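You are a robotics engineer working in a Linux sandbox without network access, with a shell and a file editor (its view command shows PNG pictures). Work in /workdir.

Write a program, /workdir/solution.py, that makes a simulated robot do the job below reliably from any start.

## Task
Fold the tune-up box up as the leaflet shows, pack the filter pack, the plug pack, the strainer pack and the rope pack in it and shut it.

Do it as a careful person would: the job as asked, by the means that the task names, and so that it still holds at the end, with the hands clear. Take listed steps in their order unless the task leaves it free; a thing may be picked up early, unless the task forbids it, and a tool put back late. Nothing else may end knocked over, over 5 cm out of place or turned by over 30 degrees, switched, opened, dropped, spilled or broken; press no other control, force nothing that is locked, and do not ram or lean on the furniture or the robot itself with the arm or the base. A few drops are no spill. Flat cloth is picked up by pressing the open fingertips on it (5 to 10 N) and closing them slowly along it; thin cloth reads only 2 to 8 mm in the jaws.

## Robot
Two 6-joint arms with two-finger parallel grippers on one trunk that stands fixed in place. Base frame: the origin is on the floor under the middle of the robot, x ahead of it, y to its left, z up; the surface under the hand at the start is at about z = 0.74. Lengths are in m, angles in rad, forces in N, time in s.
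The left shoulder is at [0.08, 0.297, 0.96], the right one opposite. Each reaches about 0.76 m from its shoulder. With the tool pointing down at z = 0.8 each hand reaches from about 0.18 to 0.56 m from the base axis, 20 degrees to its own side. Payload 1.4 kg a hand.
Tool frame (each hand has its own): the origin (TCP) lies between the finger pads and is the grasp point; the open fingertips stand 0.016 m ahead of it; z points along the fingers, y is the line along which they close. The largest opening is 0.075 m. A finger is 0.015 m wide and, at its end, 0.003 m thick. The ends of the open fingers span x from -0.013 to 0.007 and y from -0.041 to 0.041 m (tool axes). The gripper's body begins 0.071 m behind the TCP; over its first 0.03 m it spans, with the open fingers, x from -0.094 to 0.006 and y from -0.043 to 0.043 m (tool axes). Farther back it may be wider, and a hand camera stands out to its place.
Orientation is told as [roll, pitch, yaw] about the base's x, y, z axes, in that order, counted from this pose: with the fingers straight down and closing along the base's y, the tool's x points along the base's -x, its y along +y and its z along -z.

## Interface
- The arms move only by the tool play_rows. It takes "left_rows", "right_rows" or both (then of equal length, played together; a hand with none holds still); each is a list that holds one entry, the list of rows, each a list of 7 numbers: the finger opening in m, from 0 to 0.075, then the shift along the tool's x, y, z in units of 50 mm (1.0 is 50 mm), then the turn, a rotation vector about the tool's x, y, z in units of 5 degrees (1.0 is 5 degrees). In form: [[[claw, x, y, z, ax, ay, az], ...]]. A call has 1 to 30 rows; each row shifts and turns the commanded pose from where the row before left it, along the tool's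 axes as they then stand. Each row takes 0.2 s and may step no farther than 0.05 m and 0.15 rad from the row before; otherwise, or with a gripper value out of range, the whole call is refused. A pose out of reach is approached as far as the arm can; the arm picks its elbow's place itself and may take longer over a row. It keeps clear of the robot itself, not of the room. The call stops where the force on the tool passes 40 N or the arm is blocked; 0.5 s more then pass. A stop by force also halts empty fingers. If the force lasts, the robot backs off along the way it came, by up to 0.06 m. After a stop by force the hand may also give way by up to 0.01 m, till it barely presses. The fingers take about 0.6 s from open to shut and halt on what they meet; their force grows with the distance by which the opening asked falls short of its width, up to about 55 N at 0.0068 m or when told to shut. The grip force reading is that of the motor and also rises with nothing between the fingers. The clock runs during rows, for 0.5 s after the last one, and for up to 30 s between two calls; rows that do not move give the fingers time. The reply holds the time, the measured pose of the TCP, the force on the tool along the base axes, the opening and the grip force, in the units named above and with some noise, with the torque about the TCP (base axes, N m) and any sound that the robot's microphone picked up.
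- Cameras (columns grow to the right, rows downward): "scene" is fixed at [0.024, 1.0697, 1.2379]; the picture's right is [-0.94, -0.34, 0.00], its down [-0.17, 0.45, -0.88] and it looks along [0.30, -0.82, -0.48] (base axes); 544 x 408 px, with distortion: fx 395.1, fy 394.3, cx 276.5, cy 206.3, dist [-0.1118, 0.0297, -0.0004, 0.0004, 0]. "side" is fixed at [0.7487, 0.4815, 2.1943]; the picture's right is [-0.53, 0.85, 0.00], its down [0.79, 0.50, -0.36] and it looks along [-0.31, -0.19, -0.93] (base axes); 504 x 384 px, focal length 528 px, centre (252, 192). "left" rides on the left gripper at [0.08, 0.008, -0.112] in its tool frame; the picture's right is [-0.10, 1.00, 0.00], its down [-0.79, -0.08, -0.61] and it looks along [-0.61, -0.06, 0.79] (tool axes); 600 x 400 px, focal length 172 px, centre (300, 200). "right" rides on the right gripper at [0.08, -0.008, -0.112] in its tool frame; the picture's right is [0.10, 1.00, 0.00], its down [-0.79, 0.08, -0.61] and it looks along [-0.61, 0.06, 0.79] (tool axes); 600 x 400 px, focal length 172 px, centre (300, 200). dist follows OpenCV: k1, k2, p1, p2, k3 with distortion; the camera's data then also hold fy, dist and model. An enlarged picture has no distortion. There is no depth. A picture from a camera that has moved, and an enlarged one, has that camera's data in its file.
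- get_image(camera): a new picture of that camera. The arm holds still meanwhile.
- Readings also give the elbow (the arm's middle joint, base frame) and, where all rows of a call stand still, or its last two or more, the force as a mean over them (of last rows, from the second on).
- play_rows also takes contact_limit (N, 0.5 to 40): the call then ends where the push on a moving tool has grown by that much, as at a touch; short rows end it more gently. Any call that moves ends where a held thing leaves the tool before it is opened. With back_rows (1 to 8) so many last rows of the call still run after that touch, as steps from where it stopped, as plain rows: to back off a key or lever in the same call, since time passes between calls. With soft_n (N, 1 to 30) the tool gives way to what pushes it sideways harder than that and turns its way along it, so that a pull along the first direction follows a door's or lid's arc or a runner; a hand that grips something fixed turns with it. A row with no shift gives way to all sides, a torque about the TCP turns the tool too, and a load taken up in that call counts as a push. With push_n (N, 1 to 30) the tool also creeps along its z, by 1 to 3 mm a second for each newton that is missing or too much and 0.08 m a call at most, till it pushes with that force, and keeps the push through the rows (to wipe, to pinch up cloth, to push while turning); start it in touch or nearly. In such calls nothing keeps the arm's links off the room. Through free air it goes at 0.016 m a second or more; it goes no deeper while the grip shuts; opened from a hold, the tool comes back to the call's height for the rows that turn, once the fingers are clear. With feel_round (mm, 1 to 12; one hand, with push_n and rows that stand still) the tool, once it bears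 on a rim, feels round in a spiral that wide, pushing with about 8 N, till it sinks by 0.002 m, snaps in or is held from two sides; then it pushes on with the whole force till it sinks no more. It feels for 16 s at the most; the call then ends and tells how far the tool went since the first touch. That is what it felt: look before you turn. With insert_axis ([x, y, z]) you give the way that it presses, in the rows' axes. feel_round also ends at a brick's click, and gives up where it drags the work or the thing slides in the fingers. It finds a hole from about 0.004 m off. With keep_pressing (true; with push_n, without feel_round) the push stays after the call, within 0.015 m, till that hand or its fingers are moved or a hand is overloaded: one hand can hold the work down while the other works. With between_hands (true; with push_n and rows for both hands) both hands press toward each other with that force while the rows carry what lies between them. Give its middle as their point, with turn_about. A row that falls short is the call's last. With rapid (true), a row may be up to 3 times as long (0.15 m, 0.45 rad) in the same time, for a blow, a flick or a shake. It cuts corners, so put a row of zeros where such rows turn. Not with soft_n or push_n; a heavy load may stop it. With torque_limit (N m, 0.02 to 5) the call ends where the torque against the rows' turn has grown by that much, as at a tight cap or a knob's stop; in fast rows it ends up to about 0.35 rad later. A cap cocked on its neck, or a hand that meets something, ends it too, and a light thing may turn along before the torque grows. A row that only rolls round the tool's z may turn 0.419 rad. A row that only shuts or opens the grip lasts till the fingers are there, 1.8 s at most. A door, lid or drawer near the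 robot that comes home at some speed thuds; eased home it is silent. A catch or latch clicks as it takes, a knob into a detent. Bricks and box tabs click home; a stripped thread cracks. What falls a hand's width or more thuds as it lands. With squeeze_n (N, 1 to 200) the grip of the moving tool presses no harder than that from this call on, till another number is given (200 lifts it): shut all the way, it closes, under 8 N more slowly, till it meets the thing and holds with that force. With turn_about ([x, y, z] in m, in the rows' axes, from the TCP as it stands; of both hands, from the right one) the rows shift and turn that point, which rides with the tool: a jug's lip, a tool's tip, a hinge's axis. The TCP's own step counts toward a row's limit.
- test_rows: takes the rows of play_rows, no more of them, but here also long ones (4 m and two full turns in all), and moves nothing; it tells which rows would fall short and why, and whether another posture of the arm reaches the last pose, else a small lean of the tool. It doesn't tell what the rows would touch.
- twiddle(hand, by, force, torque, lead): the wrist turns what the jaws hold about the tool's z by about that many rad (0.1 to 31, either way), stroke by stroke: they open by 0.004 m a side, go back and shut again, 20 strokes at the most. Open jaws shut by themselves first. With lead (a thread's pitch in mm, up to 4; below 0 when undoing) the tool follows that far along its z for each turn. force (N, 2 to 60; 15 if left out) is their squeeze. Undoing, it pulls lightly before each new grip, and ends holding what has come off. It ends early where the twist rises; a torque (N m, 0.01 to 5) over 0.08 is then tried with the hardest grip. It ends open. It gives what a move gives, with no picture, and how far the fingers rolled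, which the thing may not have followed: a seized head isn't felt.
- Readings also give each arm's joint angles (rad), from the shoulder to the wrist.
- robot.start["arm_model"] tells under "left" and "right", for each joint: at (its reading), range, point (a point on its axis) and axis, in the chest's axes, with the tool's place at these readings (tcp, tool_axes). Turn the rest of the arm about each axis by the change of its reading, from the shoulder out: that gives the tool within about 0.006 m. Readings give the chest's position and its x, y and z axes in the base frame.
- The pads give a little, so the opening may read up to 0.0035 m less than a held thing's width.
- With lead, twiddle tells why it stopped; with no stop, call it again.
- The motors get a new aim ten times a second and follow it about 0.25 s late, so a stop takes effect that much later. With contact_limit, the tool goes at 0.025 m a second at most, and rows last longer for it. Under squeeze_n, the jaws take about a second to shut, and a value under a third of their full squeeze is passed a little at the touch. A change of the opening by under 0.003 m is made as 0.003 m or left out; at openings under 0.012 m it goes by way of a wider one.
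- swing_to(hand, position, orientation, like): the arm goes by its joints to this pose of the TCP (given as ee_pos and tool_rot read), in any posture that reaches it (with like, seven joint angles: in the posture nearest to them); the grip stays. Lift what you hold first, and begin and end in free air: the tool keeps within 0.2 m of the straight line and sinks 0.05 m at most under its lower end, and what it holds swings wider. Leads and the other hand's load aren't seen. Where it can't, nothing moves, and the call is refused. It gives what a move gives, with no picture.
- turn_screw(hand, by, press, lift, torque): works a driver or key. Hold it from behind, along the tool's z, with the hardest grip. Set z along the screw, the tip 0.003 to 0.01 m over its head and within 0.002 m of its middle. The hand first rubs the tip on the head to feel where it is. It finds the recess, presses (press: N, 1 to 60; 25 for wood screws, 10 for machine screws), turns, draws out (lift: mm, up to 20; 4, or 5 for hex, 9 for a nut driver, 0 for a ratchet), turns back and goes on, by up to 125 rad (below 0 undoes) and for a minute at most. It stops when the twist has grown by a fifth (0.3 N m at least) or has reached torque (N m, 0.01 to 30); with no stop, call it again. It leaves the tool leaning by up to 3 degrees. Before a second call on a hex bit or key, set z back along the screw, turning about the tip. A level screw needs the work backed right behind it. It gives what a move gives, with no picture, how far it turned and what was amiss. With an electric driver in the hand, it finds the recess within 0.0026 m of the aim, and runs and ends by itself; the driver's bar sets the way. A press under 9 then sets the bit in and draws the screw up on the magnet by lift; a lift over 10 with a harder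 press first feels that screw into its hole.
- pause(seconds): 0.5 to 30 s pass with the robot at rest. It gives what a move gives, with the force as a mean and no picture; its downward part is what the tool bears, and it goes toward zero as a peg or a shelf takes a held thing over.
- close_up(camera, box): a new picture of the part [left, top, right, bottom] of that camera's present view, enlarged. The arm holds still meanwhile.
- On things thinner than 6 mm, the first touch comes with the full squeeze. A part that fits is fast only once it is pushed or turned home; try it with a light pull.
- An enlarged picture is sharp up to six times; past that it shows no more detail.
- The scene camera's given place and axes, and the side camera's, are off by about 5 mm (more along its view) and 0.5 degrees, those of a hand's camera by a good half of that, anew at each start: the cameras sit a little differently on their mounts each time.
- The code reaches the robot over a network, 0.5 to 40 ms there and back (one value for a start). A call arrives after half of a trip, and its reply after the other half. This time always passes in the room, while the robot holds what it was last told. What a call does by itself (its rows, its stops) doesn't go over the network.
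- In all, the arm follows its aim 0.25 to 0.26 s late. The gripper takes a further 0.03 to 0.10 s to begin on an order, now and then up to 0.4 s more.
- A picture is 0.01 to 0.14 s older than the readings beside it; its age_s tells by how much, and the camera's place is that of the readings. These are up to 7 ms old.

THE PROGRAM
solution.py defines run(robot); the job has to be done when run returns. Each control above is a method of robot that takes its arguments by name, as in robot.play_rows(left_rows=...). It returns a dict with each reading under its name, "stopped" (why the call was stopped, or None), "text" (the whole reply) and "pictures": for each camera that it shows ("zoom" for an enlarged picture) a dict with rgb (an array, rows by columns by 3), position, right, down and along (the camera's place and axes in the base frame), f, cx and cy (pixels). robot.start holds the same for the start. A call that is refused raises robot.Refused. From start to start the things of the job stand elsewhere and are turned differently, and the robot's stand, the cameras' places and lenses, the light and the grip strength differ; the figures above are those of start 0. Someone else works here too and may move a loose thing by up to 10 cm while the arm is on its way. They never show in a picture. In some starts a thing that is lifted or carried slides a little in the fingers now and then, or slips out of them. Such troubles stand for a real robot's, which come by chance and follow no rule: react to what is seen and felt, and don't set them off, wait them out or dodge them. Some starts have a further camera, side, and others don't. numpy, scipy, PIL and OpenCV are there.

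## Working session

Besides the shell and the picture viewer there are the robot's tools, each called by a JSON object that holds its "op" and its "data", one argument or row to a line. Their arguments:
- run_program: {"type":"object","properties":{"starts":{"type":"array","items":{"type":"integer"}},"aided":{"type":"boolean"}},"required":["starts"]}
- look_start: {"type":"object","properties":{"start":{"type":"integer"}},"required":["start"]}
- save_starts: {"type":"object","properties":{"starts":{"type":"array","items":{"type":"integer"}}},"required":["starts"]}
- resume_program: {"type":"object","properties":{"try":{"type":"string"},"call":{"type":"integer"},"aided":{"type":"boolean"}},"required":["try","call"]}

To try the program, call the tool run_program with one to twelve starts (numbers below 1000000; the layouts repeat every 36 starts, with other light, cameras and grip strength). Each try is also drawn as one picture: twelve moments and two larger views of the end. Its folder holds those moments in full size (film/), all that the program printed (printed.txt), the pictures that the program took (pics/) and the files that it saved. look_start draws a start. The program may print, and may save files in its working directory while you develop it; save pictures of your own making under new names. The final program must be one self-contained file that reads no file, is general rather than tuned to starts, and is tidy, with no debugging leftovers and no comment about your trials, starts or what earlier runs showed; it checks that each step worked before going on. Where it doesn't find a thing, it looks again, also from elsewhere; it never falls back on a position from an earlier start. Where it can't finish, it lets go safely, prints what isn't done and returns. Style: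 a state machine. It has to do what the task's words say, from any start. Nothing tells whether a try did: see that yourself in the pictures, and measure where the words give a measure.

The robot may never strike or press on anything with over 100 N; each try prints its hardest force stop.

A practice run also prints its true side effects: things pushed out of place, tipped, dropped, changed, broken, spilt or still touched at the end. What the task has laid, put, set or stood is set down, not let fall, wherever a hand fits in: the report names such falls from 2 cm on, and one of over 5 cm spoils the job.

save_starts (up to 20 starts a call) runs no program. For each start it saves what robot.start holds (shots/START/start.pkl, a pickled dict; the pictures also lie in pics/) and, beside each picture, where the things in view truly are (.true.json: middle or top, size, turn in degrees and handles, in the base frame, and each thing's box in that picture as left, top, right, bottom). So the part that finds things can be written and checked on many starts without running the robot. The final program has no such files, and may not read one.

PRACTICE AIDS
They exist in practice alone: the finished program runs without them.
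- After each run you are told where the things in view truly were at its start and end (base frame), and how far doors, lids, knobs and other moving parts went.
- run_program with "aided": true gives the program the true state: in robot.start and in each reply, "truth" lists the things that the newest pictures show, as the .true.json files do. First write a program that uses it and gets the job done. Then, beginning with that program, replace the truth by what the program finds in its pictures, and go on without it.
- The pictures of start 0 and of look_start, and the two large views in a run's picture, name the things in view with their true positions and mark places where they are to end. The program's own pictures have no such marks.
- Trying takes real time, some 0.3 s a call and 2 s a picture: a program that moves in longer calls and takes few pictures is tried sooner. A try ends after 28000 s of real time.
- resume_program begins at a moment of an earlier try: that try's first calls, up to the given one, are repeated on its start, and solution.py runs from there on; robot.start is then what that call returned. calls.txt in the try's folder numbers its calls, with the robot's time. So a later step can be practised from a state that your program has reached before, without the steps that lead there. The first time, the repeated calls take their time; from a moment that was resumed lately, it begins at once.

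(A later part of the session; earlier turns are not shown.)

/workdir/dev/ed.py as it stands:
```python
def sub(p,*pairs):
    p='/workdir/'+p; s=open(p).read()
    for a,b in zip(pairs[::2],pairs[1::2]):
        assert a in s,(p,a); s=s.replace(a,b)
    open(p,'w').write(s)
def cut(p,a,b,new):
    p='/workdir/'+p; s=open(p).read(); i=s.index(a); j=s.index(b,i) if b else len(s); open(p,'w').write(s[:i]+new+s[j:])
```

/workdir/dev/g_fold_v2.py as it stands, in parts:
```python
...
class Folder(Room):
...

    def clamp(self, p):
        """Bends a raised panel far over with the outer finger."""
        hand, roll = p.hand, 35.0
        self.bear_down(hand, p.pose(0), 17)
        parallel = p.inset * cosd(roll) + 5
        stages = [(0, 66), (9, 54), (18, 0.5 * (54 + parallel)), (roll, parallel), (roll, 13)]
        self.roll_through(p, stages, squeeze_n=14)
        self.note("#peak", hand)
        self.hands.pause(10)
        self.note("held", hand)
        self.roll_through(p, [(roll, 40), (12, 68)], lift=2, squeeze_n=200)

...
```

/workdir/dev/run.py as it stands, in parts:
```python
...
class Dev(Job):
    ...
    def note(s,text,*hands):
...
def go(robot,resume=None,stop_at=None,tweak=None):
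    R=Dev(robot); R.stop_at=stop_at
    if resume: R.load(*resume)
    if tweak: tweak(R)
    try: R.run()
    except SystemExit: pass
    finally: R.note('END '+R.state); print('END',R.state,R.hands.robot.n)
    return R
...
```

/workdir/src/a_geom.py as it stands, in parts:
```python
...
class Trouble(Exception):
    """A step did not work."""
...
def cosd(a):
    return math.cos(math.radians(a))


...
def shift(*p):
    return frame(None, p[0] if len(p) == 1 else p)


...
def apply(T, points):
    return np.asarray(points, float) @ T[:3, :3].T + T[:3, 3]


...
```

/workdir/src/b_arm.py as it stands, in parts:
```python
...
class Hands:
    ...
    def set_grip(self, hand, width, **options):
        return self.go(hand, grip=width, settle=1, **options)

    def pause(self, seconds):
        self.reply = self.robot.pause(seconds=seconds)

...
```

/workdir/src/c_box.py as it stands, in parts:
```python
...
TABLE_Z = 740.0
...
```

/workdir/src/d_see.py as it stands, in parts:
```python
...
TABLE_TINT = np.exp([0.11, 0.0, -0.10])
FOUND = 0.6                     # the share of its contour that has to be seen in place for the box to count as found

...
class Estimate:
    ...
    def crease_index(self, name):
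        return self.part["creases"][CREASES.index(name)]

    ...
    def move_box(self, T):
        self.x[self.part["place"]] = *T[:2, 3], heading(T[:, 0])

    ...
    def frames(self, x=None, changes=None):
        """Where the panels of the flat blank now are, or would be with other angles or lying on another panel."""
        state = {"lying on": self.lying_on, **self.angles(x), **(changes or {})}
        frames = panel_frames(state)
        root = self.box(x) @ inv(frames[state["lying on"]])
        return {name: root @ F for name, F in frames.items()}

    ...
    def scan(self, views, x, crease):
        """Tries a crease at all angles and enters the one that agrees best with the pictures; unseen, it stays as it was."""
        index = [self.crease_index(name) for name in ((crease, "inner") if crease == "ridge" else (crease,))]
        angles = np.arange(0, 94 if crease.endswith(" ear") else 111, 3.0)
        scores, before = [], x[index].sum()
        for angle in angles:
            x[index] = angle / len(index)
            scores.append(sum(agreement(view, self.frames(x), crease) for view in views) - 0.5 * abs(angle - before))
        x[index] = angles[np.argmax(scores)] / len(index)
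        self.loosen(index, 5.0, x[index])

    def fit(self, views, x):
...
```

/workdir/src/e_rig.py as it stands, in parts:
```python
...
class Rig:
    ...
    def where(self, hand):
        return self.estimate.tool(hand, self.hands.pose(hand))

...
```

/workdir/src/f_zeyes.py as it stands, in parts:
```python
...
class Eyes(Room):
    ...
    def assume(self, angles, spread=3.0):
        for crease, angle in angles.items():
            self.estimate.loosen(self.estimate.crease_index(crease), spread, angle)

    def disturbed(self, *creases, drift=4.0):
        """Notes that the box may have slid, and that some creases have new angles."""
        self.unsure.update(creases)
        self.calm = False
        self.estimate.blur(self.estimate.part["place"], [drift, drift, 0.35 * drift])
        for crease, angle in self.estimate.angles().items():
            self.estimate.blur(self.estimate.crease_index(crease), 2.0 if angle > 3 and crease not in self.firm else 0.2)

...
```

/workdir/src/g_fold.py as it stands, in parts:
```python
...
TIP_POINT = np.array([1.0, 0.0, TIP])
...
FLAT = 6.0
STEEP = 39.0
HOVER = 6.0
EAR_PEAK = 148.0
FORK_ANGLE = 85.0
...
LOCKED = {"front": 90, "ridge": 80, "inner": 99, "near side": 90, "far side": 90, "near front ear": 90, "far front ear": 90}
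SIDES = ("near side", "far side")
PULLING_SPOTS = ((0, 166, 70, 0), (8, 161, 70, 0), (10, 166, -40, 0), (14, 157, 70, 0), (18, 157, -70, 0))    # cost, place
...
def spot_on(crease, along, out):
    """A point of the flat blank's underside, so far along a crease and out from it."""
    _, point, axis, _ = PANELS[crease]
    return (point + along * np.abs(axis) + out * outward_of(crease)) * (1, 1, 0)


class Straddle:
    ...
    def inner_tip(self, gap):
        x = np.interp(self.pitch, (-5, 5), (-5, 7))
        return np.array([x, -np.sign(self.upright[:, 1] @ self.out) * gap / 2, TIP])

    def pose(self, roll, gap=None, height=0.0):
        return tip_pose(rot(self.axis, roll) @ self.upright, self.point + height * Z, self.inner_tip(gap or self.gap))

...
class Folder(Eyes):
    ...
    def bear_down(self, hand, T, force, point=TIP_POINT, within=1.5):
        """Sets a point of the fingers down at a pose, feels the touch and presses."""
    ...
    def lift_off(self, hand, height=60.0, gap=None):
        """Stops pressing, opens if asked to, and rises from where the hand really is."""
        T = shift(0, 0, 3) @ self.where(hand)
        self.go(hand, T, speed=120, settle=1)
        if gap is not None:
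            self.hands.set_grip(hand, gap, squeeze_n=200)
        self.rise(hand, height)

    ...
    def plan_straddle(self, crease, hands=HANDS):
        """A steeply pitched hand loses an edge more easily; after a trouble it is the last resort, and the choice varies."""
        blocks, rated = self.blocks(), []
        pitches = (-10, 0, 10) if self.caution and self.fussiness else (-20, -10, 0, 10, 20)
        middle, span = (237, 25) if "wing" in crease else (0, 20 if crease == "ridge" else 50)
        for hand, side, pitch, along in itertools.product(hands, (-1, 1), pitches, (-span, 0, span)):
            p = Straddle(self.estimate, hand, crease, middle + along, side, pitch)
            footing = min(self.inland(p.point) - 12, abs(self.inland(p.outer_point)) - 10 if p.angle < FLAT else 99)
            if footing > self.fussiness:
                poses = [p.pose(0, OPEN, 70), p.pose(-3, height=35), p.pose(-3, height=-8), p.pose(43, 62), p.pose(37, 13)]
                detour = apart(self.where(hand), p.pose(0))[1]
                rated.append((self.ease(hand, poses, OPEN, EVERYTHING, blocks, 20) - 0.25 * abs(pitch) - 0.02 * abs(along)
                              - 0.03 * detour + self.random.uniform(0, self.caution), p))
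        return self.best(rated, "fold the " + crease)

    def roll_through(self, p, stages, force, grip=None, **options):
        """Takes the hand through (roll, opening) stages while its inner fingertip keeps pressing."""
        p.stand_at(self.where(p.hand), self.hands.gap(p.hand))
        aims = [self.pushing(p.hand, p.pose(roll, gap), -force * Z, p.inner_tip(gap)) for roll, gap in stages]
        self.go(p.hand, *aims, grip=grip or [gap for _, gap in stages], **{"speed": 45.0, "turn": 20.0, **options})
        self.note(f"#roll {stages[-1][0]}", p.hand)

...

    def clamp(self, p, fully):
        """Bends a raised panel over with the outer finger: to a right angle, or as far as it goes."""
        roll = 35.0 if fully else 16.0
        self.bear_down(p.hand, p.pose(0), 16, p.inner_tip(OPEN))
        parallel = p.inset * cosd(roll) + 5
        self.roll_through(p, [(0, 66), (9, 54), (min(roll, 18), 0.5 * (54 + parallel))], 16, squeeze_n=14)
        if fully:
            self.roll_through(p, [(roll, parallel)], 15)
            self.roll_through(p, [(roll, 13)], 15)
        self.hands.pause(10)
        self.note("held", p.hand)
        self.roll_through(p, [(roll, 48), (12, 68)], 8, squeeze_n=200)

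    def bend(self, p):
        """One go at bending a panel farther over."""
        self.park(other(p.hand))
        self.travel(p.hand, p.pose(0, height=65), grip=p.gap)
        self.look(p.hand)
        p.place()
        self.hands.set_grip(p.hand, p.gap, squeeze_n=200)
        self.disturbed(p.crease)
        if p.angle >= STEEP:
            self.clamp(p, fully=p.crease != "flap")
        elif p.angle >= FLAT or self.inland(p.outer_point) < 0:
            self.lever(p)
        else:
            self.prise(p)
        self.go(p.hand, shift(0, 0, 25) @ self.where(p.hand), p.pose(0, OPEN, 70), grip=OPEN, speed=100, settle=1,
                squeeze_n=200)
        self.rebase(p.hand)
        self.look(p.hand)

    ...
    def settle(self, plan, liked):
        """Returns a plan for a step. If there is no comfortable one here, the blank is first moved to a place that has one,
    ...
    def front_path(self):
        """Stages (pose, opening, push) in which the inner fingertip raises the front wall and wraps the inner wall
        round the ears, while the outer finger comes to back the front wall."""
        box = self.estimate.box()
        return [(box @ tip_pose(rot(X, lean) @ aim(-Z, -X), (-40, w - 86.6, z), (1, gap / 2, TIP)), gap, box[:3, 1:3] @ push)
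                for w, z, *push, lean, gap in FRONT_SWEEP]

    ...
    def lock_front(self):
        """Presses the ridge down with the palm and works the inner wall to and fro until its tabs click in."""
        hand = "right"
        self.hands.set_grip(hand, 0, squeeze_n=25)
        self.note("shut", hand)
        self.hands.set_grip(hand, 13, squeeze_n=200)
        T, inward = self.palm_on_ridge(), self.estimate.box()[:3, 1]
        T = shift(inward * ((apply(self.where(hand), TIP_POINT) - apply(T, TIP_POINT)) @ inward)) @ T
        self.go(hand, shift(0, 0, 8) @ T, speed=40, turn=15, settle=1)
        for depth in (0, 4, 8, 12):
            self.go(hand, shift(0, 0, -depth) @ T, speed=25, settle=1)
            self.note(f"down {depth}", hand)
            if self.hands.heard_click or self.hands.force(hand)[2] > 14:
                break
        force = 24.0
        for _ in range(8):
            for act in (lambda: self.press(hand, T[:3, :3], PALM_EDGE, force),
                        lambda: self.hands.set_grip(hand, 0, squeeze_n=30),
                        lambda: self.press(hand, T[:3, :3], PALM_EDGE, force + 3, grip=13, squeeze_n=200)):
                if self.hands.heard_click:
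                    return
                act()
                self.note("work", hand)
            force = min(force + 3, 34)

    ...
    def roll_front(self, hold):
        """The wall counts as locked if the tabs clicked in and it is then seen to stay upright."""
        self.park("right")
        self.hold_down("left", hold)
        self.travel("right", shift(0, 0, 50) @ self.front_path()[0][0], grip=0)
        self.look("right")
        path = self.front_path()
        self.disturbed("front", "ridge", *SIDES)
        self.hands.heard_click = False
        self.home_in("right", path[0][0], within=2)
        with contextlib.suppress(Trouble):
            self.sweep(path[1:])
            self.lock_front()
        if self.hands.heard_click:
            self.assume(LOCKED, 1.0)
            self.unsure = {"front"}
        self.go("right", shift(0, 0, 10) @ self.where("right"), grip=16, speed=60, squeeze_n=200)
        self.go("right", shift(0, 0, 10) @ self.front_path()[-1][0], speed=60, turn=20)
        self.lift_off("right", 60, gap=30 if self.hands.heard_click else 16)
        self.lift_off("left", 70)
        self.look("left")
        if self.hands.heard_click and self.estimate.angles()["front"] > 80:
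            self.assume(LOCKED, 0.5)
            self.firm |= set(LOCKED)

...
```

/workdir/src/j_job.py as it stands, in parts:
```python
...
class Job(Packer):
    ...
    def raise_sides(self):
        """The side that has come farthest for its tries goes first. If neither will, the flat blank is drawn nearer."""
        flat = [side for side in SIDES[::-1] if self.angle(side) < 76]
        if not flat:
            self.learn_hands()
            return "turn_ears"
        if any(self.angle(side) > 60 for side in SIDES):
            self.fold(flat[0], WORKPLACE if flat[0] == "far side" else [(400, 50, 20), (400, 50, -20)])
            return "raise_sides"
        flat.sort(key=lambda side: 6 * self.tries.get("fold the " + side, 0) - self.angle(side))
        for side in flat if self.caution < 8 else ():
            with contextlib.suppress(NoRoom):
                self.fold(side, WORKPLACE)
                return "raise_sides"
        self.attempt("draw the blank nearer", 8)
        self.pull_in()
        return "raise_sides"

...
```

```bash
cd /workdir; grep -h "s shut" runs/1[123][0-9]_*/log.txt | sed 's/.*| r //' | awk -F'[, ]' '{printf "%s ",$3}'; echo; python3 - <<'E'
import sys; sys.path.insert(0,'dev')
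from ed import sub,cut
sub('src/d_see.py','''        """Tries a crease at all angles and enters the one that agrees best with the pictures; unseen, it stays as it was."""
        index = [self.crease_index(name) for name in ((crease, "inner") if crease == "ridge" else (crease,))]
        angles = np.arange(0, 94 if crease.endswith(" ear") else 111, 3.0)
        scores, before = [], x[index].sum()
        for angle in angles:
            x[index] = angle / len(index)
''','''        """Tries a crease at all angles and enters the one that agrees best with the pictures; unseen, it stays as it was.

        The two creases of the ridge are tried together; until it is locked, the inner one takes most of the bend."""
        shares = {"ridge": 0.1, "inner": 0.9} if crease == "ridge" else {crease: 1.0}
        index, shares = [self.crease_index(name) for name in shares], np.array(list(shares.values()))
        angles = np.arange(0, STEEPEST.get(crease.split()[-1], 110) + 1, 3.0)
        scores, before = [], x[index].sum()
        for angle in angles:
            x[index] = angle * shares
''','x[index] = angles[np.argmax(scores)] / len(index)','x[index] = angles[np.argmax(scores)] * shares')
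sub('src/d_see.py','FOUND = 0.6 ','STEEPEST = {"side": 87, "ear": 93, "wing": 93}      # no such crease stays bent farther by itself\nFOUND = 0.6 ')
sub('src/g_fold.py','''    def clamp(self, p, fully):
        """Bends a raised panel over with the outer finger: to a right angle, or as far as it goes."""
        roll = 35.0 if fully else 16.0
        self.bear_down(p.hand, p.pose(0), 16, p.inner_tip(OPEN))
        parallel = p.inset * cosd(roll) + 5
        self.roll_through(p, [(0, 66), (9, 54), (min(roll, 18), 0.5 * (54 + parallel))], 16, squeeze_n=14)
        if fully:
            self.roll_through(p, [(roll, parallel)], 15)
            self.roll_through(p, [(roll, 13)], 15)
''','''    def clamp(self, p):
        """Bends a raised panel over with the outer finger: the flap to a right angle, the others far beyond."""
        roll = CLAMP_ROLLS[p.crease.split()[-1]]
        self.bear_down(p.hand, p.pose(0), 16, p.inner_tip(OPEN))
        parallel = p.inset * cosd(roll) + 5
        self.roll_through(p, [(0, 66), (9, 54), (min(roll, 18), 0.5 * (54 + parallel))], 16, squeeze_n=14)
        if roll > 18:
            self.roll_through(p, [(roll, parallel)], 15)
            self.roll_through(p, [(roll, 13)], 15)
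''','self.clamp(p, fully=p.crease != "flap")','self.clamp(p)','STEEP = 39.0\n','STEEP = 39.0\nCLAMP_ROLLS = {"side": 42.0, "wing": 35.0, "flap": 16.0}\n',
'p.pose(43, 62), p.pose(37, 13)]','p.pose(43, 62), p.pose(43 if crease in SIDES else 37, 13)]')
sub('src/g_fold.py','''        self.note("shut", hand)
        self.hands.set_grip(hand, 13''','''        self.note("shut", hand)
        if apply(self.where(hand), TIP_POINT)[2] > TABLE_Z + 43:
            raise Trouble("the inner wall is stuck on an ear")
        self.hands.set_grip(hand, 13''')
sub('src/g_fold.py','''        self.disturbed("front", "ridge", *SIDES)
''','''        self.assume(SPRUNG_BACK)
        self.disturbed("front", "ridge", *SIDES)
''','SIDES = ("near side"','SPRUNG_BACK = {"front": 45, "ridge": 7, "inner": 63}\nSIDES = ("near side"')
sub('src/g_fold.py','''        self.go("right", shift(0, 0, 10) @ self.where("right"), grip=16, speed=60, squeeze_n=200)
        self.go("right", shift(0, 0, 10) @ self.front_path()[-1][0], speed=60, turn=20)
        self.lift_off("right", 60, gap=30 if self.hands.heard_click else 16)
''','''        gap, upright = max(16.0, self.hands.gap("right") + 3), shift(0, 0, 10) @ path[-1][0]
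        self.go("right", shift(0, 0, 10) @ self.where("right"), grip=gap, speed=60, squeeze_n=200)
        self.go("right", shift(0, 0, max(0.0, self.where("right")[2, 3] - upright[2, 3])) @ upright, speed=60, turn=20)
        self.lift_off("right", 60, gap=max(gap, 30 * self.hands.heard_click))
''')
E
cp solution.py /tmp/stub_adopt.py
cat > solution.py <<'E'
import sys; sys.path.insert(0,'/workdir/dev')
from run import *
def run(robot):
    go(robot,resume=('132_start201',216),stop_at=lambda R:R.hands.robot.n>220)
E
```

```text
shut shut shut shut shut 31 shut shut shut shut shut shut 29 shut shut shut shut shut shut shut 32 shut shut shut shut shut shut shut shut 30 shut shut shut shut shut shut shut shut 30 shut shut shut shut shut shut shut 30 shut shut shut shut shut shut 32 shut shut shut shut 33 shut shut shut shut shut shut 30 shut shut shut shut shut 31 shut shut shut shut shut shut 30 shut shut -2 shut shut 28 shut shut 30 31 shut shut shut shut shut 27 shut shut shut shut shut shut 31 shut shut shut shut 0 shut 27 shut shut shut shut shut shut 29 shut shut shut shut shut shut 32 shut shut shut shut shut 29 shut shut shut shut shut shut shut shut 32 shut shut shut shut shut shut 36 shut shut shut shut shut shut 23 shut shut shut shut shut shut 32 shut shut shut shut shut shut shut shut shut 33 shut shut shut shut shut 31 shut shut shut shut shut 28 shut shut shut shut shut shut shut 30 shut shut -3 shut shut 30 shut shut shut shut shut 32 shut shut shut shut -1 shut 37 shut shut shut shut shut 39 shut shut shut shut 27 shut shut shut shut shut 37 shut shut shut shut shut 33 shut shut shut -3 shut 31 shut shut shut shut shut shut shut shut shut shut shut -10 shut 31 shut shut shut shut shut shut 32 shut shut shut shut shut 35 shut shut shut shut 31 shut shut shut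 shut shut shut 31 shut shut shut -1 -2 shut shut 35 shut shut shut shut shut 32 shut shut shut 27 47 49 
```

{"op": "resume_program", "data": {
  "try": "132_start201",
  "call": 216,
  "aided": true
}}

```text
start 201: the program ran to its end; ended at 382 s after 15 calls; force stops 0; side effects: none; picture: runs/135_start201/film.png
truly, at the start (base frame, m): tune-up box middle [0.462, 0.039, 0.741], turned -1.0 degrees; filter pack middle [0.372, -0.276, 0.753], turned 173.0 degrees; tune-up box inside top [0.462, 0.041, 0.743], turned -1.0 degrees; plug pack middle [0.489, -0.223, 0.752], turned 16.0 degrees; strainer pack middle [0.621, -0.353, 0.754], turned 8.0 degrees; rope pack middle [0.631, -0.236, 0.752], turned -141.0 degrees; tune-up box left side middle [0.339, 0.042, 0.741], turned to 0.0 degrees (shut 90.0, open 0.0); tune-up box left front ear middle [0.337, -0.071, 0.741], turned to -0.0 degrees (shut 90.0, open 0.0); tune-up box left back ear middle [0.341, 0.154, 0.741], turned to 0.0 degrees (shut 90.0, open 0.0); tune-up box front wall middle [0.46, -0.074, 0.741], turned to -0.0 degrees (shut 90.0, open 0.0); tune-up box inner wall middle [0.459, -0.133, 0.741], turned to -0.0 degrees (shut 90.0, open 0.0); tune-up box wall top middle [0.459, -0.104, 0.741], turned to -0.0 degrees (shut 90.0, open 0.0); tune-up box back wall middle [0.464, 0.153, 0.741], turned to -0.0 degrees (shut 90.0, open 0.0); tune-up box left lid wing middle [0.354, 0.266, 0.741], turned to 0.0 degrees (shut 90.0, open 0.0); tune-up box lid middle [0.466, 0.261, 0.741], turned to 0.0 degrees (shut 90.0, open 0.0); tune-up box right side middle [0.585, 0.037, 0.741], turned to 0.0 degrees (shut 90.0, open 0.0)
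truly, at the end (base frame, m): tune-up box middle [0.454, 0.036, 0.742], turned -2.0 degrees; filter pack middle [0.343, -0.478, 0.753], turned 90.0 degrees; tune-up box inside top [0.454, 0.038, 0.743], turned -2.0 degrees; plug pack middle [0.426, -0.478, 0.752], turned -90.0 degrees; strainer pack middle [0.621, -0.353, 0.754], turned 8.0 degrees; rope pack middle [0.631, -0.236, 0.752], turned -141.0 degrees; tune-up box left back ear middle [0.357, 0.153, 0.768], turned to -1.3 degrees (shut 90.0, open 0.0); tune-up box left side middle [0.353, 0.04, 0.768], turned to 80.2 degrees (shut 90.0, open 0.0); tune-up box back wall middle [0.458, 0.149, 0.741], turned to -0.0 degrees (shut 90.0, open 0.0); tune-up box left lid wing middle [0.35, 0.265, 0.742], turned to 0.0 degrees (shut 90.0, open 0.0); tune-up box left front ear middle [0.348, -0.072, 0.768], turned to -1.3 degrees (shut 90.0, open 0.0); tune-up box lid middle [0.463, 0.257, 0.741], turned to 0.0 degrees (shut 90.0, open 0.0); tune-up box front wall middle [0.449, -0.077, 0.742], turned to 0.0 degrees (shut 90.0, open 0.0); tune-up box wall top middle [0.448, -0.107, 0.742], turned to -0.0 degrees (shut 90.0, open 0.0); tune-up box right back ear middle [0.581, 0.144, 0.742], turned to 0.0 degrees (shut 90.0, open 0.0); tune-up box right side middle [0.577, 0.031, 0.742], turned to 0.0 degrees (shut 90.0, open 0.0)
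truly, parts that move: tune-up box left side turns from 90 (shut) to 0 (open) degrees: 0 at the start, 0 to 135.5 on the way, 80.2 at the end; tune-up box left front ear turns from 90 (shut) to 0 (open) degrees: -0 at the start, -2 to -0 on the way, -1.3 at the end; tune-up box left back ear turns from 90 (shut) to 0 (open) degrees: 0 at the start, -2.1 to 0 on the way, -1.3 at the end; tune-up box front wall turns from 90 (shut) to 0 (open) degrees: -0 at the start, -0 to -0 on the way, 0 at the end; tune-up box inner wall turns from 90 (shut) to 0 (open) degrees: -0 at the start, -0 to -0 on the way, -0 at the end; tune-up box wall top turns from 90 (shut) to 0 (open) degrees: -0 at the start, -0 to -0 on the way, -0 at the end; tune-up box back wall turns from 90 (shut) to 0 (open) degrees: -0 at the start, -0 to -0 on the way, -0 at the end; tune-up box left lid wing turns from 90 (shut) to 0 (open) degrees: 0 at the start, 0 to 0 on the way, 0 at the end
END raise_sides 231
```

```bash
cd /workdir; d=$(ls -dt runs/*/ | head -1); echo $d; cut -c1-200 $d/log.txt | grep -v "sight\|off by"
```

```text
runs/135_start201/
[216] 347s == raise_sides {nS=56} <moved 0,0,0>
[216] 347s best fold the near side: -7.5
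[219] 358s fit l 0 0.99 d=0,-1,0
[219] 358s    v63 at 447,39,-3 
[222] 362s touched -3 <moved 2,-2,0> | l -101,54,8 F=-3,1,6 g=74.9/0N
[223] 363s pressed | l -104,57,5 F=2,-1,12 g=74.9/0N
[224] 365s roll 18 {nS=84} <moved -2,1,0> | l -90,57,13 F=-2,1,17 g=52.8/0N
[225] 366s roll 42.0 {nS=122} | l -74,57,14 F=-1,1,16 g=30.4/0N
[226] 367s roll 42.0 {nS=135} | l -76,58,10 F=-6,-1,11 g=13.9/4N
[227] 378s held {nFE=-2 nBE=-2} | l -75,59,9 F=-3,-2,10 g=13.9/5N
[228] 381s roll 12 {nS=80} | l -109,58,14 F=2,0,10 g=67.7/0N
[231] 382s fit l+s 24 0.95 d=2,-1,0 <moved 2,0,0>
[231] 382s    v65 at 449,38,-3 nS=78/80
[231] 382s END raise_sides
```

```bash
cd /workdir; python3 - <<'E'
import sys; sys.path.insert(0,'dev')
from ed import sub,cut
sub('src/g_fold.py','''    def clamp(self, p):
        """Bends a raised panel over with the outer finger: the flap to a right angle, the others far beyond."""
        roll = CLAMP_ROLLS[p.crease.split()[-1]]
''','''    def clamp(self, p):
        """Bends a raised panel over with the outer finger: the flap to a right angle, the others far beyond."""
        roll = 16.0 if p.crease == "flap" else 35.0
''','''            self.roll_through(p, [(roll, 13)], 15)
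''','''            self.roll_through(p, [(roll, 13)], 15)
        if p.crease in SIDES:
            self.roll_through(p, [(roll + 4, 6)], 18, settle=1)
''','CLAMP_ROLLS = {"side": 42.0, "wing": 35.0, "flap": 16.0}\n','','p.pose(43 if crease in SIDES else 37, 13)]','p.pose(39, 10)]')
E
```

```text
(no output)
```

{"op": "resume_program", "data": {
  "try": "132_start201",
  "call": 216,
  "aided": true
}}

```text
start 201: the program ran to its end; ended at 384 s after 16 calls; force stops 0; side effects: none; picture: runs/136_start201/film.png
truly, at the start (base frame, m): tune-up box middle [0.462, 0.039, 0.741], turned -1.0 degrees; filter pack middle [0.372, -0.276, 0.753], turned 173.0 degrees; tune-up box inside top [0.462, 0.041, 0.743], turned -1.0 degrees; plug pack middle [0.489, -0.223, 0.752], turned 16.0 degrees; strainer pack middle [0.621, -0.353, 0.754], turned 8.0 degrees; rope pack middle [0.631, -0.236, 0.752], turned -141.0 degrees; tune-up box left side middle [0.339, 0.042, 0.741], turned to 0.0 degrees (shut 90.0, open 0.0); tune-up box left front ear middle [0.337, -0.071, 0.741], turned to -0.0 degrees (shut 90.0, open 0.0); tune-up box left back ear middle [0.341, 0.154, 0.741], turned to 0.0 degrees (shut 90.0, open 0.0); tune-up box front wall middle [0.46, -0.074, 0.741], turned to -0.0 degrees (shut 90.0, open 0.0); tune-up box inner wall middle [0.459, -0.133, 0.741], turned to -0.0 degrees (shut 90.0, open 0.0); tune-up box wall top middle [0.459, -0.104, 0.741], turned to -0.0 degrees (shut 90.0, open 0.0); tune-up box back wall middle [0.464, 0.153, 0.741], turned to -0.0 degrees (shut 90.0, open 0.0); tune-up box left lid wing middle [0.354, 0.266, 0.741], turned to 0.0 degrees (shut 90.0, open 0.0); tune-up box lid middle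 [0.466, 0.261, 0.741], turned to 0.0 degrees (shut 90.0, open 0.0); tune-up box right side middle [0.585, 0.037, 0.741], turned to 0.0 degrees (shut 90.0, open 0.0)
truly, at the end (base frame, m): tune-up box middle [0.454, 0.037, 0.742], turned -2.0 degrees; filter pack middle [0.343, -0.478, 0.753], turned 90.0 degrees; tune-up box inside top [0.454, 0.039, 0.743], turned -2.0 degrees; plug pack middle [0.426, -0.478, 0.752], turned -90.0 degrees; strainer pack middle [0.621, -0.353, 0.754], turned 8.0 degrees; rope pack middle [0.631, -0.236, 0.752], turned -141.0 degrees; tune-up box left back ear middle [0.357, 0.154, 0.768], turned to -0.6 degrees (shut 90.0, open 0.0); tune-up box left side middle [0.353, 0.042, 0.768], turned to 79.4 degrees (shut 90.0, open 0.0); tune-up box back wall middle [0.459, 0.151, 0.742], turned to 0.0 degrees (shut 90.0, open 0.0); tune-up box left lid wing middle [0.351, 0.267, 0.742], turned to 0.0 degrees (shut 90.0, open 0.0); tune-up box left front ear middle [0.348, -0.071, 0.768], turned to -0.6 degrees (shut 90.0, open 0.0); tune-up box lid middle [0.463, 0.258, 0.742], turned to -0.0 degrees (shut 90.0, open 0.0); tune-up box front wall middle [0.45, -0.076, 0.742], turned to 0.0 degrees (shut 90.0, open 0.0); tune-up box wall top middle [0.448, -0.106, 0.742], turned to -0.0 degrees (shut 90.0, open 0.0); tune-up box right back ear middle [0.582, 0.145, 0.742], turned to 0.0 degrees (shut 90.0, open 0.0); tune-up box right side middle [0.577, 0.032, 0.742], turned to 0.0 degrees (shut 90.0, open 0.0)
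truly, parts that move: tune-up box left side turns from 90 (shut) to 0 (open) degrees: 0 at the start, 0 to 134.5 on the way, 79.4 at the end; tune-up box left front ear turns from 90 (shut) to 0 (open) degrees: -0 at the start, -0.6 to -0 on the way, -0.6 at the end; tune-up box left back ear turns from 90 (shut) to 0 (open) degrees: 0 at the start, -0.6 to 0 on the way, -0.6 at the end; tune-up box front wall turns from 90 (shut) to 0 (open) degrees: -0 at the start, -0 to -0 on the way, 0 at the end; tune-up box inner wall turns from 90 (shut) to 0 (open) degrees: -0 at the start, -0 to -0 on the way, -0 at the end; tune-up box wall top turns from 90 (shut) to 0 (open) degrees: -0 at the start, -0 to -0 on the way, -0 at the end; tune-up box back wall turns from 90 (shut) to 0 (open) degrees: -0 at the start, -0 to -0 on the way, 0 at the end; tune-up box left lid wing turns from 90 (shut) to 0 (open) degrees: 0 at the start, 0 to 0 on the way, 0 at the end
END raise_sides 232
```

```bash
cd /workdir; d=$(ls -dt runs/*/ | head -1); echo $d; cut -c1-200 $d/log.txt | grep -v "sight\|off by"
```

```text
runs/136_start201/
[216] 347s == raise_sides {nS=56} <moved 0,0,0>
[216] 347s best fold the near side: -7.5
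[219] 358s fit l 0 0.98 d=0,0,0
[219] 358s    v63 at 448,39,-3 
[222] 362s touched -3 | l -101,55,7 F=-2,1,8 g=74.9/0N
[223] 363s pressed | l -104,57,5 F=2,-1,12 g=74.9/0N
[224] 365s roll 18 {nS=92} | l -89,57,11 F=0,2,15 g=44.2/1N
[225] 367s roll 35.0 {nS=116} | l -79,56,14 F=4,0,14 g=31.7/0N
[226] 368s roll 35.0 {nS=130} | l -77,58,10 F=-5,0,12 g=18.5/2N
[227] 370s roll 39.0 {nS=134} | l -83,60,7 F=-5,-3,12 g=8.3/5N
[228] 380s held | l -83,62,7 F=-5,-1,13 g=6.3/5N
[229] 383s roll 12 {nS=79} <moved 2,0,0> | l -119,60,14 F=1,2,14 g=67.7/0N
[232] 384s fit l+s 24 0.95 d=2,0,0
[232] 384s    v65 at 450,39,-3 nS=77/79
[232] 384s END raise_sides
```

```bash
cd /workdir; python3 - <<'E'
import sys; sys.path.insert(0,'dev')
from ed import sub,cut
sub('src/g_fold.py','''        if p.crease in SIDES:
            self.roll_through(p, [(roll + 4, 6)], 18, settle=1)
''','','p.pose(39, 10)]','p.pose(37, 13)]')
E
cat > solution.py <<'E'
import sys; sys.path.insert(0,'/workdir/dev')
from run import *
def tweak(R):
    old=R.clamp
    def clamp(p):
        if p.angle<70: return old(p)
        p.inset=OPEN-(p.width*cosd(p.angle)+8); p.point=apply(R.estimate.frames()['floor'],spot_on(p.crease,p.along,-p.inset)+CARD*Z)
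        R.note(f'inset {p.inset:.0f}')
        R.bear_down(p.hand,p.pose(0),18,p.inner_tip(OPEN))
        R.roll_through(p,[(0,68),(9,60),(18,54)],20,squeeze_n=14)
        R.roll_through(p,[(40,50)],22,settle=1)
        for g in (42,36,30,24): R.roll_through(p,[(42,g)],22,settle=2)
        R.hands.pause(10); R.note('held',p.hand)
        R.roll_through(p,[(42,54),(12,72)],8,squeeze_n=200)
    R.clamp=clamp
    for _ in range(2): R.bend(R.plan_straddle('near side'))
def run(robot):
    go(robot,resume=('132_start201',216),tweak=tweak,stop_at=lambda R:True)
E
```

```text
(no output)
```

{"op": "resume_program", "data": {
  "try": "132_start201",
  "call": 216,
  "aided": true
}}

```text
start 201: the program crashed; ended at 384 s after 16 calls; force stops 0; side effects: none; picture: runs/137_start201/film.png
truly, at the start (base frame, m): tune-up box middle [0.462, 0.039, 0.741], turned -1.0 degrees; filter pack middle [0.372, -0.276, 0.753], turned 173.0 degrees; tune-up box inside top [0.462, 0.041, 0.743], turned -1.0 degrees; plug pack middle [0.489, -0.223, 0.752], turned 16.0 degrees; strainer pack middle [0.621, -0.353, 0.754], turned 8.0 degrees; rope pack middle [0.631, -0.236, 0.752], turned -141.0 degrees; tune-up box left side middle [0.339, 0.042, 0.741], turned to 0.0 degrees (shut 90.0, open 0.0); tune-up box left front ear middle [0.337, -0.071, 0.741], turned to -0.0 degrees (shut 90.0, open 0.0); tune-up box left back ear middle [0.341, 0.154, 0.741], turned to 0.0 degrees (shut 90.0, open 0.0); tune-up box front wall middle [0.46, -0.074, 0.741], turned to -0.0 degrees (shut 90.0, open 0.0); tune-up box inner wall middle [0.459, -0.133, 0.741], turned to -0.0 degrees (shut 90.0, open 0.0); tune-up box wall top middle [0.459, -0.104, 0.741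], turned to -0.0 degrees (shut 90.0, open 0.0); tune-up box back wall middle [0.464, 0.153, 0.741], turned to -0.0 degrees (shut 90.0, open 0.0); tune-up box left lid wing middle [0.354, 0.266, 0.741], turned to 0.0 degrees (shut 90.0, open 0.0); tune-up box lid middle [0.466, 0.261, 0.741], turned to 0.0 degrees (shut 90.0, open 0.0); tune-up box right side middle [0.585, 0.037, 0.741], turned to 0.0 degrees (shut 90.0, open 0.0)
truly, at the end (base frame, m): tune-up box middle [0.456, 0.034, 0.742], turned -2.0 degrees; filter pack middle [0.343, -0.478, 0.753], turned 90.0 degrees; tune-up box inside top [0.456, 0.035, 0.743], turned -2.0 degrees; plug pack middle [0.426, -0.478, 0.752], turned -90.0 degrees; strainer pack middle [0.621, -0.353, 0.754], turned 8.0 degrees; rope pack middle [0.631, -0.236, 0.752], turned -141.0 degrees; tune-up box left back ear middle [0.358, 0.15, 0.767], turned to 0.0 degrees (shut 90.0, open 0.0); tune-up box left side middle [0.353, 0.038, 0.767], turned to 76.2 degrees (shut 90.0, open 0.0); tune-up box back wall middle [0.46, 0.147, 0.742], turned to 0.0 degrees (shut 90.0, open 0.0); tune-up box left lid wing middle [0.352, 0.262, 0.742], turned to 0.0 degrees (shut 90.0, open 0.0); tune-up box left front ear middle [0.349, -0.075, 0.767], turned to 0.0 degrees (shut 90.0, open 0.0); tune-up box lid middle [0.464, 0.255, 0.741], turned to -0.0 degrees (shut 90.0, open 0.0); tune-up box front wall middle [0.451, -0.08, 0.742], turned to 0.0 degrees (shut 90.0, open 0.0); tune-up box wall top middle [0.45, -0.11, 0.742], turned to -0.0 degrees (shut 90.0, open 0.0); tune-up box right back ear middle [0.583, 0.141, 0.742], turned to 0.0 degrees (shut 90.0, open 0.0); tune-up box right side middle [0.579, 0.029, 0.742], turned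 to 0.0 degrees (shut 90.0, open 0.0)
truly, parts that move: tune-up box left side turns from 90 (shut) to 0 (open) degrees: 0 at the start, 0 to 130.7 on the way, 76.2 at the end; tune-up box left front ear turns from 90 (shut) to 0 (open) degrees: -0 at the start, -0 to -0 on the way, 0 at the end; tune-up box left back ear turns from 90 (shut) to 0 (open) degrees: 0 at the start, 0 to 0 on the way, 0 at the end; tune-up box front wall turns from 90 (shut) to 0 (open) degrees: -0 at the start, -0 to -0 on the way, 0 at the end; tune-up box inner wall turns from 90 (shut) to 0 (open) degrees: -0 at the start, -0 to -0 on the way, -0 at the end; tune-up box wall top turns from 90 (shut) to 0 (open) degrees: -0 at the start, -0 to -0 on the way, -0 at the end; tune-up box back wall turns from 90 (shut) to 0 (open) degrees: -0 at the start, -0 to -0 on the way, 0 at the end; tune-up box left lid wing turns from 90 (shut) to 0 (open) degrees: 0 at the start, 0 to 0 on the way, 0 at the end
Traceback (most recent call last):
  File "solution.py", line 18, in run
    go(robot,resume=('132_start201',216),tweak=tweak,stop_at=lambda R:True)
    ~~^^^^^^^^^^^^^^^^^^^^^^^^^^^^^^^^^^^^^^^^^^^^^^^^^^^^^^^^^^^^^^^^^^^^^
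  File "/workdir/dev/run.py", line 97, in go
    if tweak: tweak(R)
              ~~~~~^^^
  File "solution.py", line 16, in tweak
    for _ in range(2): R.bend(R.plan_straddle('near side'))
                              ~~~~~~~~~~~~~~~^^^^^^^^^^^^^
  File "/workdir/src/g_fold.py", line 180, in plan_straddle
    return self.best(rated, "fold the " + crease)
           ~~~~~~~~~^^^^^^^^^^^^^^^^^^^^^^^^^^^^^
  File "/workdir/src/f_plan.py", line 110, in best
    raise NoRoom("no room to " + what)
a_geom.NoRoom: no room to fold the near side
```

```bash
cd /workdir; d=$(ls -dt runs/*/ | head -1); echo $d; cut -c1-200 $d/log.txt | grep -v "sight\|off by"
```

```text
runs/137_start201/
[216] 347s best fold the near side: -7.5 {nS=56} <moved 0,0,0>
[219] 358s fit l 0 0.99 d=0,-1,0
[219] 358s    v63 at 448,39,-3 
[223] 363s touched 0 <moved 3,-4,0> | l -100,52,7 F=-3,2,10 g=74.9/0N
[224] 364s pressed | l -102,54,5 F=1,0,12 g=74.9/1N
[225] 366s roll 18 {nS=90} | l -87,53,12 F=1,1,16 g=46.9/0N
[226] 368s roll 35.0 {nS=116} | l -77,53,14 F=-1,0,12 g=31.7/0N
[227] 369s roll 35.0 {nS=131} | l -77,56,10 F=-6,-1,10 g=13.9/3N
[228] 380s held | l -77,56,9 F=-1,-2,9 g=13.5/3N
[229] 382s roll 12 {nS=76} | l -110,55,14 F=2,0,7 g=67.3/0N
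[232] 384s fit l+s 24 0.93 d=4,-4,0
[232] 384s    v65 at 451,35,-3 nS=74/76
[232] 384s best fold the near side: -99.6
```

```bash
cd /workdir; python3 - <<'E'
s=open('solution.py').read()
s=s.replace("for _ in range(2): R.bend(R.plan_straddle('near side'))","for _ in range(2): R.bend(R.settle(lambda:R.plan_straddle('near side'),[(400,50,20),(400,50,-20)]))")
open('solution.py','w').write(s)
E
```

```text
(no output)
```

{"op": "resume_program", "data": {
  "try": "132_start201",
  "call": 216,
  "aided": true
}}

```text
start 201: the program ran to its end; ended at 445 s after 47 calls; force stops 0; side effects: none; picture: runs/138_start201/film.png
truly, at the start (base frame, m): tune-up box middle [0.462, 0.039, 0.741], turned -1.0 degrees; filter pack middle [0.372, -0.276, 0.753], turned 173.0 degrees; tune-up box inside top [0.462, 0.041, 0.743], turned -1.0 degrees; plug pack middle [0.489, -0.223, 0.752], turned 16.0 degrees; strainer pack middle [0.621, -0.353, 0.754], turned 8.0 degrees; rope pack middle [0.631, -0.236, 0.752], turned -141.0 degrees; tune-up box left side middle [0.339, 0.042, 0.741], turned to 0.0 degrees (shut 90.0, open 0.0); tune-up box left front ear middle [0.337, -0.071, 0.741], turned to -0.0 degrees (shut 90.0, open 0.0); tune-up box left back ear middle [0.341, 0.154, 0.741], turned to 0.0 degrees (shut 90.0, open 0.0); tune-up box front wall middle [0.46, -0.074, 0.741], turned to -0.0 degrees (shut 90.0, open 0.0); tune-up box inner wall middle [0.459, -0.133, 0.741], turned to -0.0 degrees (shut 90.0, open 0.0); tune-up box wall top middle [0.459, -0.104, 0.741], turned to -0.0 degrees (shut 90.0, open 0.0); tune-up box back wall middle [0.464, 0.153, 0.741], turned to -0.0 degrees (shut 90.0, open 0.0); tune-up box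 left lid wing middle [0.354, 0.266, 0.741], turned to 0.0 degrees (shut 90.0, open 0.0); tune-up box lid middle [0.466, 0.261, 0.741], turned to 0.0 degrees (shut 90.0, open 0.0); tune-up box right side middle [0.585, 0.037, 0.741], turned to 0.0 degrees (shut 90.0, open 0.0)
truly, at the end (base frame, m): tune-up box middle [0.41, 0.047, 0.742], turned -18.0 degrees; filter pack middle [0.343, -0.478, 0.753], turned 90.0 degrees; tune-up box inside top [0.41, 0.049, 0.743], turned -18.0 degrees; plug pack middle [0.426, -0.478, 0.752], turned -90.0 degrees; strainer pack middle [0.621, -0.353, 0.754], turned 8.0 degrees; rope pack middle [0.631, -0.236, 0.752], turned -141.0 degrees; tune-up box left front ear middle [0.279, -0.029, 0.768], turned to -1.0 degrees (shut 90.0, open 0.0); tune-up box left side middle [0.314, 0.078, 0.768], turned to 81.3 degrees (shut 90.0, open 0.0); tune-up box front wall middle [0.375, -0.061, 0.742], turned to 0.0 degrees (shut 90.0, open 0.0); tune-up box wall top middle [0.366, -0.089, 0.742], turned to 0.0 degrees (shut 90.0, open 0.0); tune-up box inner wall middle [0.357, -0.117, 0.742], turned to 0.0 degrees (shut 90.0, open 0.0); tune-up box left back ear middle [0.348, 0.185, 0.768], turned to -1.0 degrees (shut 90.0, open 0.0); tune-up box back wall middle [0.445, 0.155, 0.742], turned to -0.0 degrees (shut 90.0, open 0.0); tune-up box right front ear middle [0.492, -0.098, 0.742], turned to 0.1 degrees (shut 90.0, open 0.0); tune-up box right side middle [0.527, 0.009, 0.742], turned to 0.0 degrees (shut 90.0, open 0.0); tune-up box left lid wing middle [0.372, 0.296, 0.742], turned to 0.0 degrees (shut 90.0, open 0.0)
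truly, parts that move: tune-up box left side turns from 90 (shut) to 0 (open) degrees: 0 at the start, 0 to 137.4 on the way, 81.3 at the end; tune-up box left front ear turns from 90 (shut) to 0 (open) degrees: -0 at the start, -5.6 to 0.4 on the way, -1 at the end; tune-up box left back ear turns from 90 (shut) to 0 (open) degrees: 0 at the start, -5.6 to 0.4 on the way, -1 at the end; tune-up box front wall turns from 90 (shut) to 0 (open) degrees: -0 at the start, -0 to 0.1 on the way, 0 at the end; tune-up box inner wall turns from 90 (shut) to 0 (open) degrees: -0 at the start, -0 to -0 on the way, 0 at the end; tune-up box wall top turns from 90 (shut) to 0 (open) degrees: -0 at the start, -0 to -0 on the way, 0 at the end; tune-up box back wall turns from 90 (shut) to 0 (open) degrees: -0 at the start, -0.2 to -0 on the way, -0 at the end; tune-up box left lid wing turns from 90 (shut) to 0 (open) degrees: 0 at the start, 0 to 0 on the way, 0 at the end
END raise_sides 263
```

```bash
cd /workdir; d=$(ls -dt runs/*/ | head -1); echo $d; cut -c1-200 $d/log.txt | grep -v "sight\|off by\|best"
```

```text
runs/138_start201/
[219] 358s fit l 0 0.99 d=0,0,0
[219] 358s    v63 at 448,39,-3 
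[222] 362s touched -3 | l -101,55,8 F=-2,1,7 g=74.9/0N
[223] 363s pressed | l -104,57,5 F=2,-1,11 g=74.9/1N
[224] 365s roll 18 {nS=84} | l -91,57,13 F=-1,0,18 g=52.8/0N
[225] 366s roll 35.0 {nS=114} | l -80,56,14 F=0,1,14 g=33.7/0N
[226] 367s roll 35.0 {nS=128} | l -76,57,10 F=-3,1,14 g=22.1/2N
[227] 377s held {nS=130} | l -80,59,9 F=0,-2,10 g=12.5/3N
[228] 380s roll 12 {nS=76} | l -114,58,14 F=1,1,9 g=68.3/0N
[231] 382s fit l+s 24 0.92 d=2,0,0 <moved 2,0,0>
[231] 382s    v65 at 449,39,-3 nS=75/76
[234] 392s fit l 0 1.00 d=-1,-1,0
[234] 392s    v66 at 449,38,-3 
[236] 396s gripped {nS=90} <moved -4,-1,-1> | l -102,0,30 F=3,-2,1 g=2.3/26N
[238] 399s dragged <moved -45,14,-16> | l -145,40,30 F=2,-1,0 g=2.3/26N
[242] 401s fit l+s 24 0.96 d=-3,3,0 {nS=76}
[242] 401s    v68 at 399,53,-20 nS=75/76 fS=0/0
[245] 410s fit r 0 1.00 d=0,-1,0
[245] 410s    v69 at 399,52,-20 
[246] 412s inset 54
[249] 415s touched 0 | r -79,-57,4 F=-2,1,8 g=74.9/0N
[250] 416s pressed | r -81,-61,1 F=-3,2,21 g=74.9/0N
[251] 418s roll 18 {nS=105} | r -69,-62,9 F=-1,2,22 g=55.4/0N
[252] 420s roll 40 {nS=122} | r -61,-60,17 F=1,3,23 g=49.8/0N
[253] 421s roll 42 {nS=130} | r -57,-59,16 F=2,2,23 g=42.2/0N
[254] 422s roll 42 {nS=137 nFE=-5 nBE=-5} | r -55,-59,14 F=1,1,21 g=35.6/0N
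[256] 426s roll 42 <moved 2,0,0> | r -57,-62,11 F=0,4,20 g=28.4/0N
[258] 430s roll 42 <moved 2,-2,1> | r -60,-64,9 F=-4,0,21 g=23.1/0N
[259] 440s held | r -60,-64,9 F=-3,1,21 g=23.1/0N
[260] 443s roll 12 {nS=81 nFE=-1 nBE=-1} | r -91,-67,8 F=-3,0,30 g=70.9/0N
[263] 445s fit r+s 24 0.96 d=5,-2,1
[263] 445s    v71 at 404,50,-18 nS=81/81
[263] 445s END raise_sides
```

```bash
cd /workdir; python3 - <<'E'
import sys; sys.path.insert(0,'dev')
from ed import sub,cut
sub('src/g_fold.py','''roll = 16.0 if p.crease == "flap" else 35.0''','''roll = CLAMP_ROLLS[p.crease.split()[-1]]''','STEEP = 39.0\n','STEEP = 39.0\nCLAMP_ROLLS = {"side": 42.0, "wing": 35.0, "flap": 16.0}\n',
'p.pose(37, 13)]','p.pose(42 if crease in SIDES else 37, 13)]')
sub('src/j_job.py','if self.angle(side) < 76]','if self.angle(side) < 77]')
E
sed -n '/def clamp/,/def bend/p' src/g_fold.py; cat dev/plan_all.py | head -50; nproc
```

```text
    def clamp(self, p):
        """Bends a raised panel over with the outer finger: the flap to a right angle, the others far beyond."""
        roll = CLAMP_ROLLS[p.crease.split()[-1]]
        self.bear_down(p.hand, p.pose(0), 16, p.inner_tip(OPEN))
        parallel = p.inset * cosd(roll) + 5
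        self.roll_through(p, [(0, 66), (9, 54), (min(roll, 18), 0.5 * (54 + parallel))], 16, squeeze_n=14)
        if roll > 18:
            self.roll_through(p, [(roll, parallel)], 15)
            self.roll_through(p, [(roll, 13)], 15)
        self.hands.pause(10)
        self.note("held", p.hand)
        self.roll_through(p, [(roll, 48), (12, 68)], 8, squeeze_n=200)

    def bend(self, p):
"""Kinematic dry run of the whole job on the saved layouts, with stubbed seeing."""
import sys; sys.path.insert(0,'/workdir/dev')
from run import *
from mock import Mock
import json,traceback
EDGE={0:186,1:196,2:282,3:248,4:188,5:340,6:192,7:188,8:242,9:248,10:188,11:180,12:190,13:288,14:244,15:232,16:240,17:182,18:234,19:286,20:292,21:288,22:236,23:192,24:188,25:286,26:182,27:190,28:206,29:340,30:240,31:292,32:242,33:290,34:242,35:242}
END={k:e for e,ks in {-445:(0,1,7,24,26,28,30),-495:(3,5,12,15,25,27,31,32,34),-545:(4,6,13,19,22,29,35),-595:(8,9,10,11,14,18,23,33),-645:(2,16,17,20,21)}.items() for k in ks}
EST=pickle.load(open('/workdir/dev/start_est.pkl','rb'))
def truth(k):
    th={}
    for f in glob.glob(f'/workdir/shots/{k}/pics/*.true.json'): th.update({t['name']:t for t in json.load(open(f))['things']})
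    return th
class Dry(Job):
    def __init__(s,k):
        m=Mock(k); super().__init__(m); s.th=truth(k); s.kk=k; s.out=[]
        s.hands.force=lambda h:np.array([0,0,.1]); s.bear_down=lambda h,T,*a,**k:s.go(h,T); s.level=lambda p:None
        s.look=lambda h:None; s.refind_box=lambda v:None; s.overview=lambda m=0:None; s.fit_box=lambda *a:True
        s.see_held=lambda h,n,g:g; s.lower=lambda h,T:(s.go(h,shift(0,0,20*bool(s.held))@T),bool(s.held))[1]; s.find_packs=lambda n:None
    def note(s,t,*h): pass
    def view(s,c,around=None): return None if s.state!='survey' or s.edges else s.prepare(c,s.hands.robot.start['pictures'][c])
    def survey(s):
        s.find_box=lambda:s.estimate.move_box(true_box(s.th)); s.find_box()
        s.estimate=copy.deepcopy(EST[s.kk]); s.find_leaflet(); s.estimate=Estimate(); s.find_box(); s.edges=[(X,EDGE[s.kk]),(Y,END[s.kk])]
        for n in PACK_SIZES:
            t=s.th[n+' pack']; s.put(n,planar(t['centre'][0]*1e3,t['centre'][1]*1e3,t['yaw'],t['centre'][2]*1e3))
        Estimate.fit_fingertips=lambda *a:True
        [s.learn_arm(h) for h in HANDS]; s.learn_hands(); s.out.append('O%d'%len(list(s.outlooks()))); s.out.append(''.join(sorted(h[0] for h in s.learnt))); return 'make_room'
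    def spot_packs(s,c,names,doubt=0): return []
    def take(s,name,hand,*a): s.hands.robot.width=PACK_SIZES[name][1]/1e3; super().take(name,hand,*a); s.out.append(hand[0]+':'+name[:2])
    def set_down(s,*g): n=s.held[1]; super().set_down(*g); s.out[-1]+=">box" if n in s.packed else '>'+ints(s.pose_of(n)[:2,3])
    def fetch(s,name,hand,*a): super().fetch(name,hand,*a); s.out.append(hand[0]+':fetch '+name[:2])
    def drag(s,g): super().drag(g); s.out.append('@'+ints([*g[:2,3],heading(g[:,0])]))
    def pull_in(s): super().pull_in(); s.out.append('PULL')
    def bend(s,p):
        s.park(other(p.hand)); s.travel(p.hand,p.pose(0,height=65),grip=p.gap); s.out.append(p.hand[0]+':'+SHORT[p.crease])
        a=s.angle(p.crease); s.assume({p.crease:12 if a<5 else {'ridge':16,'flap':60}.get(p.crease,45 if a<40 else 86)})
        if a>=5: s.out.pop()
    def push_ear(s,h,ear,R): super().push_ear(h,ear,R); s.assume({ear:85}); s.out.append(SHORT[ear])
    def lock_front(s): super().lock_front(); s.hands.heard_click=True; s.out.append('F')
    def rock(s,*a): super().rock(*a); s.out.append('rock')
    def recover(s):
        s.out.append('TROUBLE('+s.why+')')
        if sum(o.startswith('TROUBLE') for o in s.out)>=2: raise SystemExit
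        super().recover()
    def step(s):
        try: return super().step()
        except Trouble as e: s.why=s.state+': '+str(e); raise
def one(k):
    t=time.time(); R=Dry(k); import io
    with contextlib.redirect_stdout(io.StringIO()):
2
```

```bash
cd /workdir; python3 - <<'E'
import sys; sys.path.insert(0,'dev')
from ed import sub,cut
sub('src/g_fold.py','p.pose(42 if crease in SIDES else 37, 13)]','p.pose(37, 13)]')
E
cat > solution.py <<'E'
import sys; sys.path.insert(0,'/workdir/dev')
from run import *
import h_shut
def tweak(R):
    k=int(os.getcwd().split('start')[-1]) if 'start' in os.getcwd() else -1
    R.note(f'start {k} {os.getcwd()}')
    good=h_shut.TUCK; tuck=R.tuck_flap; path=R.front_path
    def bad_tuck(*a):
        if R.tries['shut the lid']==1:
            if k in (208,209): h_shut.TUCK=tuple((l,min(f,72 if k==208 else 94)) for l,f in good)
            if k==211: R.estimate.move_box(R.estimate.box()@shift(0,-16,0))
        try: tuck(*a)
        finally: h_shut.TUCK=good
    R.tuck_flap=bad_tuck
    sweep=R.sweep
    def bad_sweep(p):
        if k in (210,208) and R.tries['lock the front wall']==1: p=[(shift(16*R.estimate.box()[:3,1])@T,g,f) for T,g,f in p]
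        sweep(p)
    R.sweep=bad_sweep
def run(robot):
    go(robot,tweak=tweak,stop_at=lambda R:R.hands.robot.n>1400 or R.tries.get("get over the troubles",0)>6)
E
head -c 600 runs/138_start201/log.txt | head -2; grep -rn "getcwd" dev/*.py | head -3; ls runs/138_start201 | head
```

```text
[216] 347s best fold the near side: -7.5 {nS=56} <moved 0,0,0>
[219] 358s fit l 0 0.99 d=0,0,0
calls.txt
film
film.png
log.txt
pics
printed.txt
s0263.pkl
solution.py
texts.txt
v063.pkl
```

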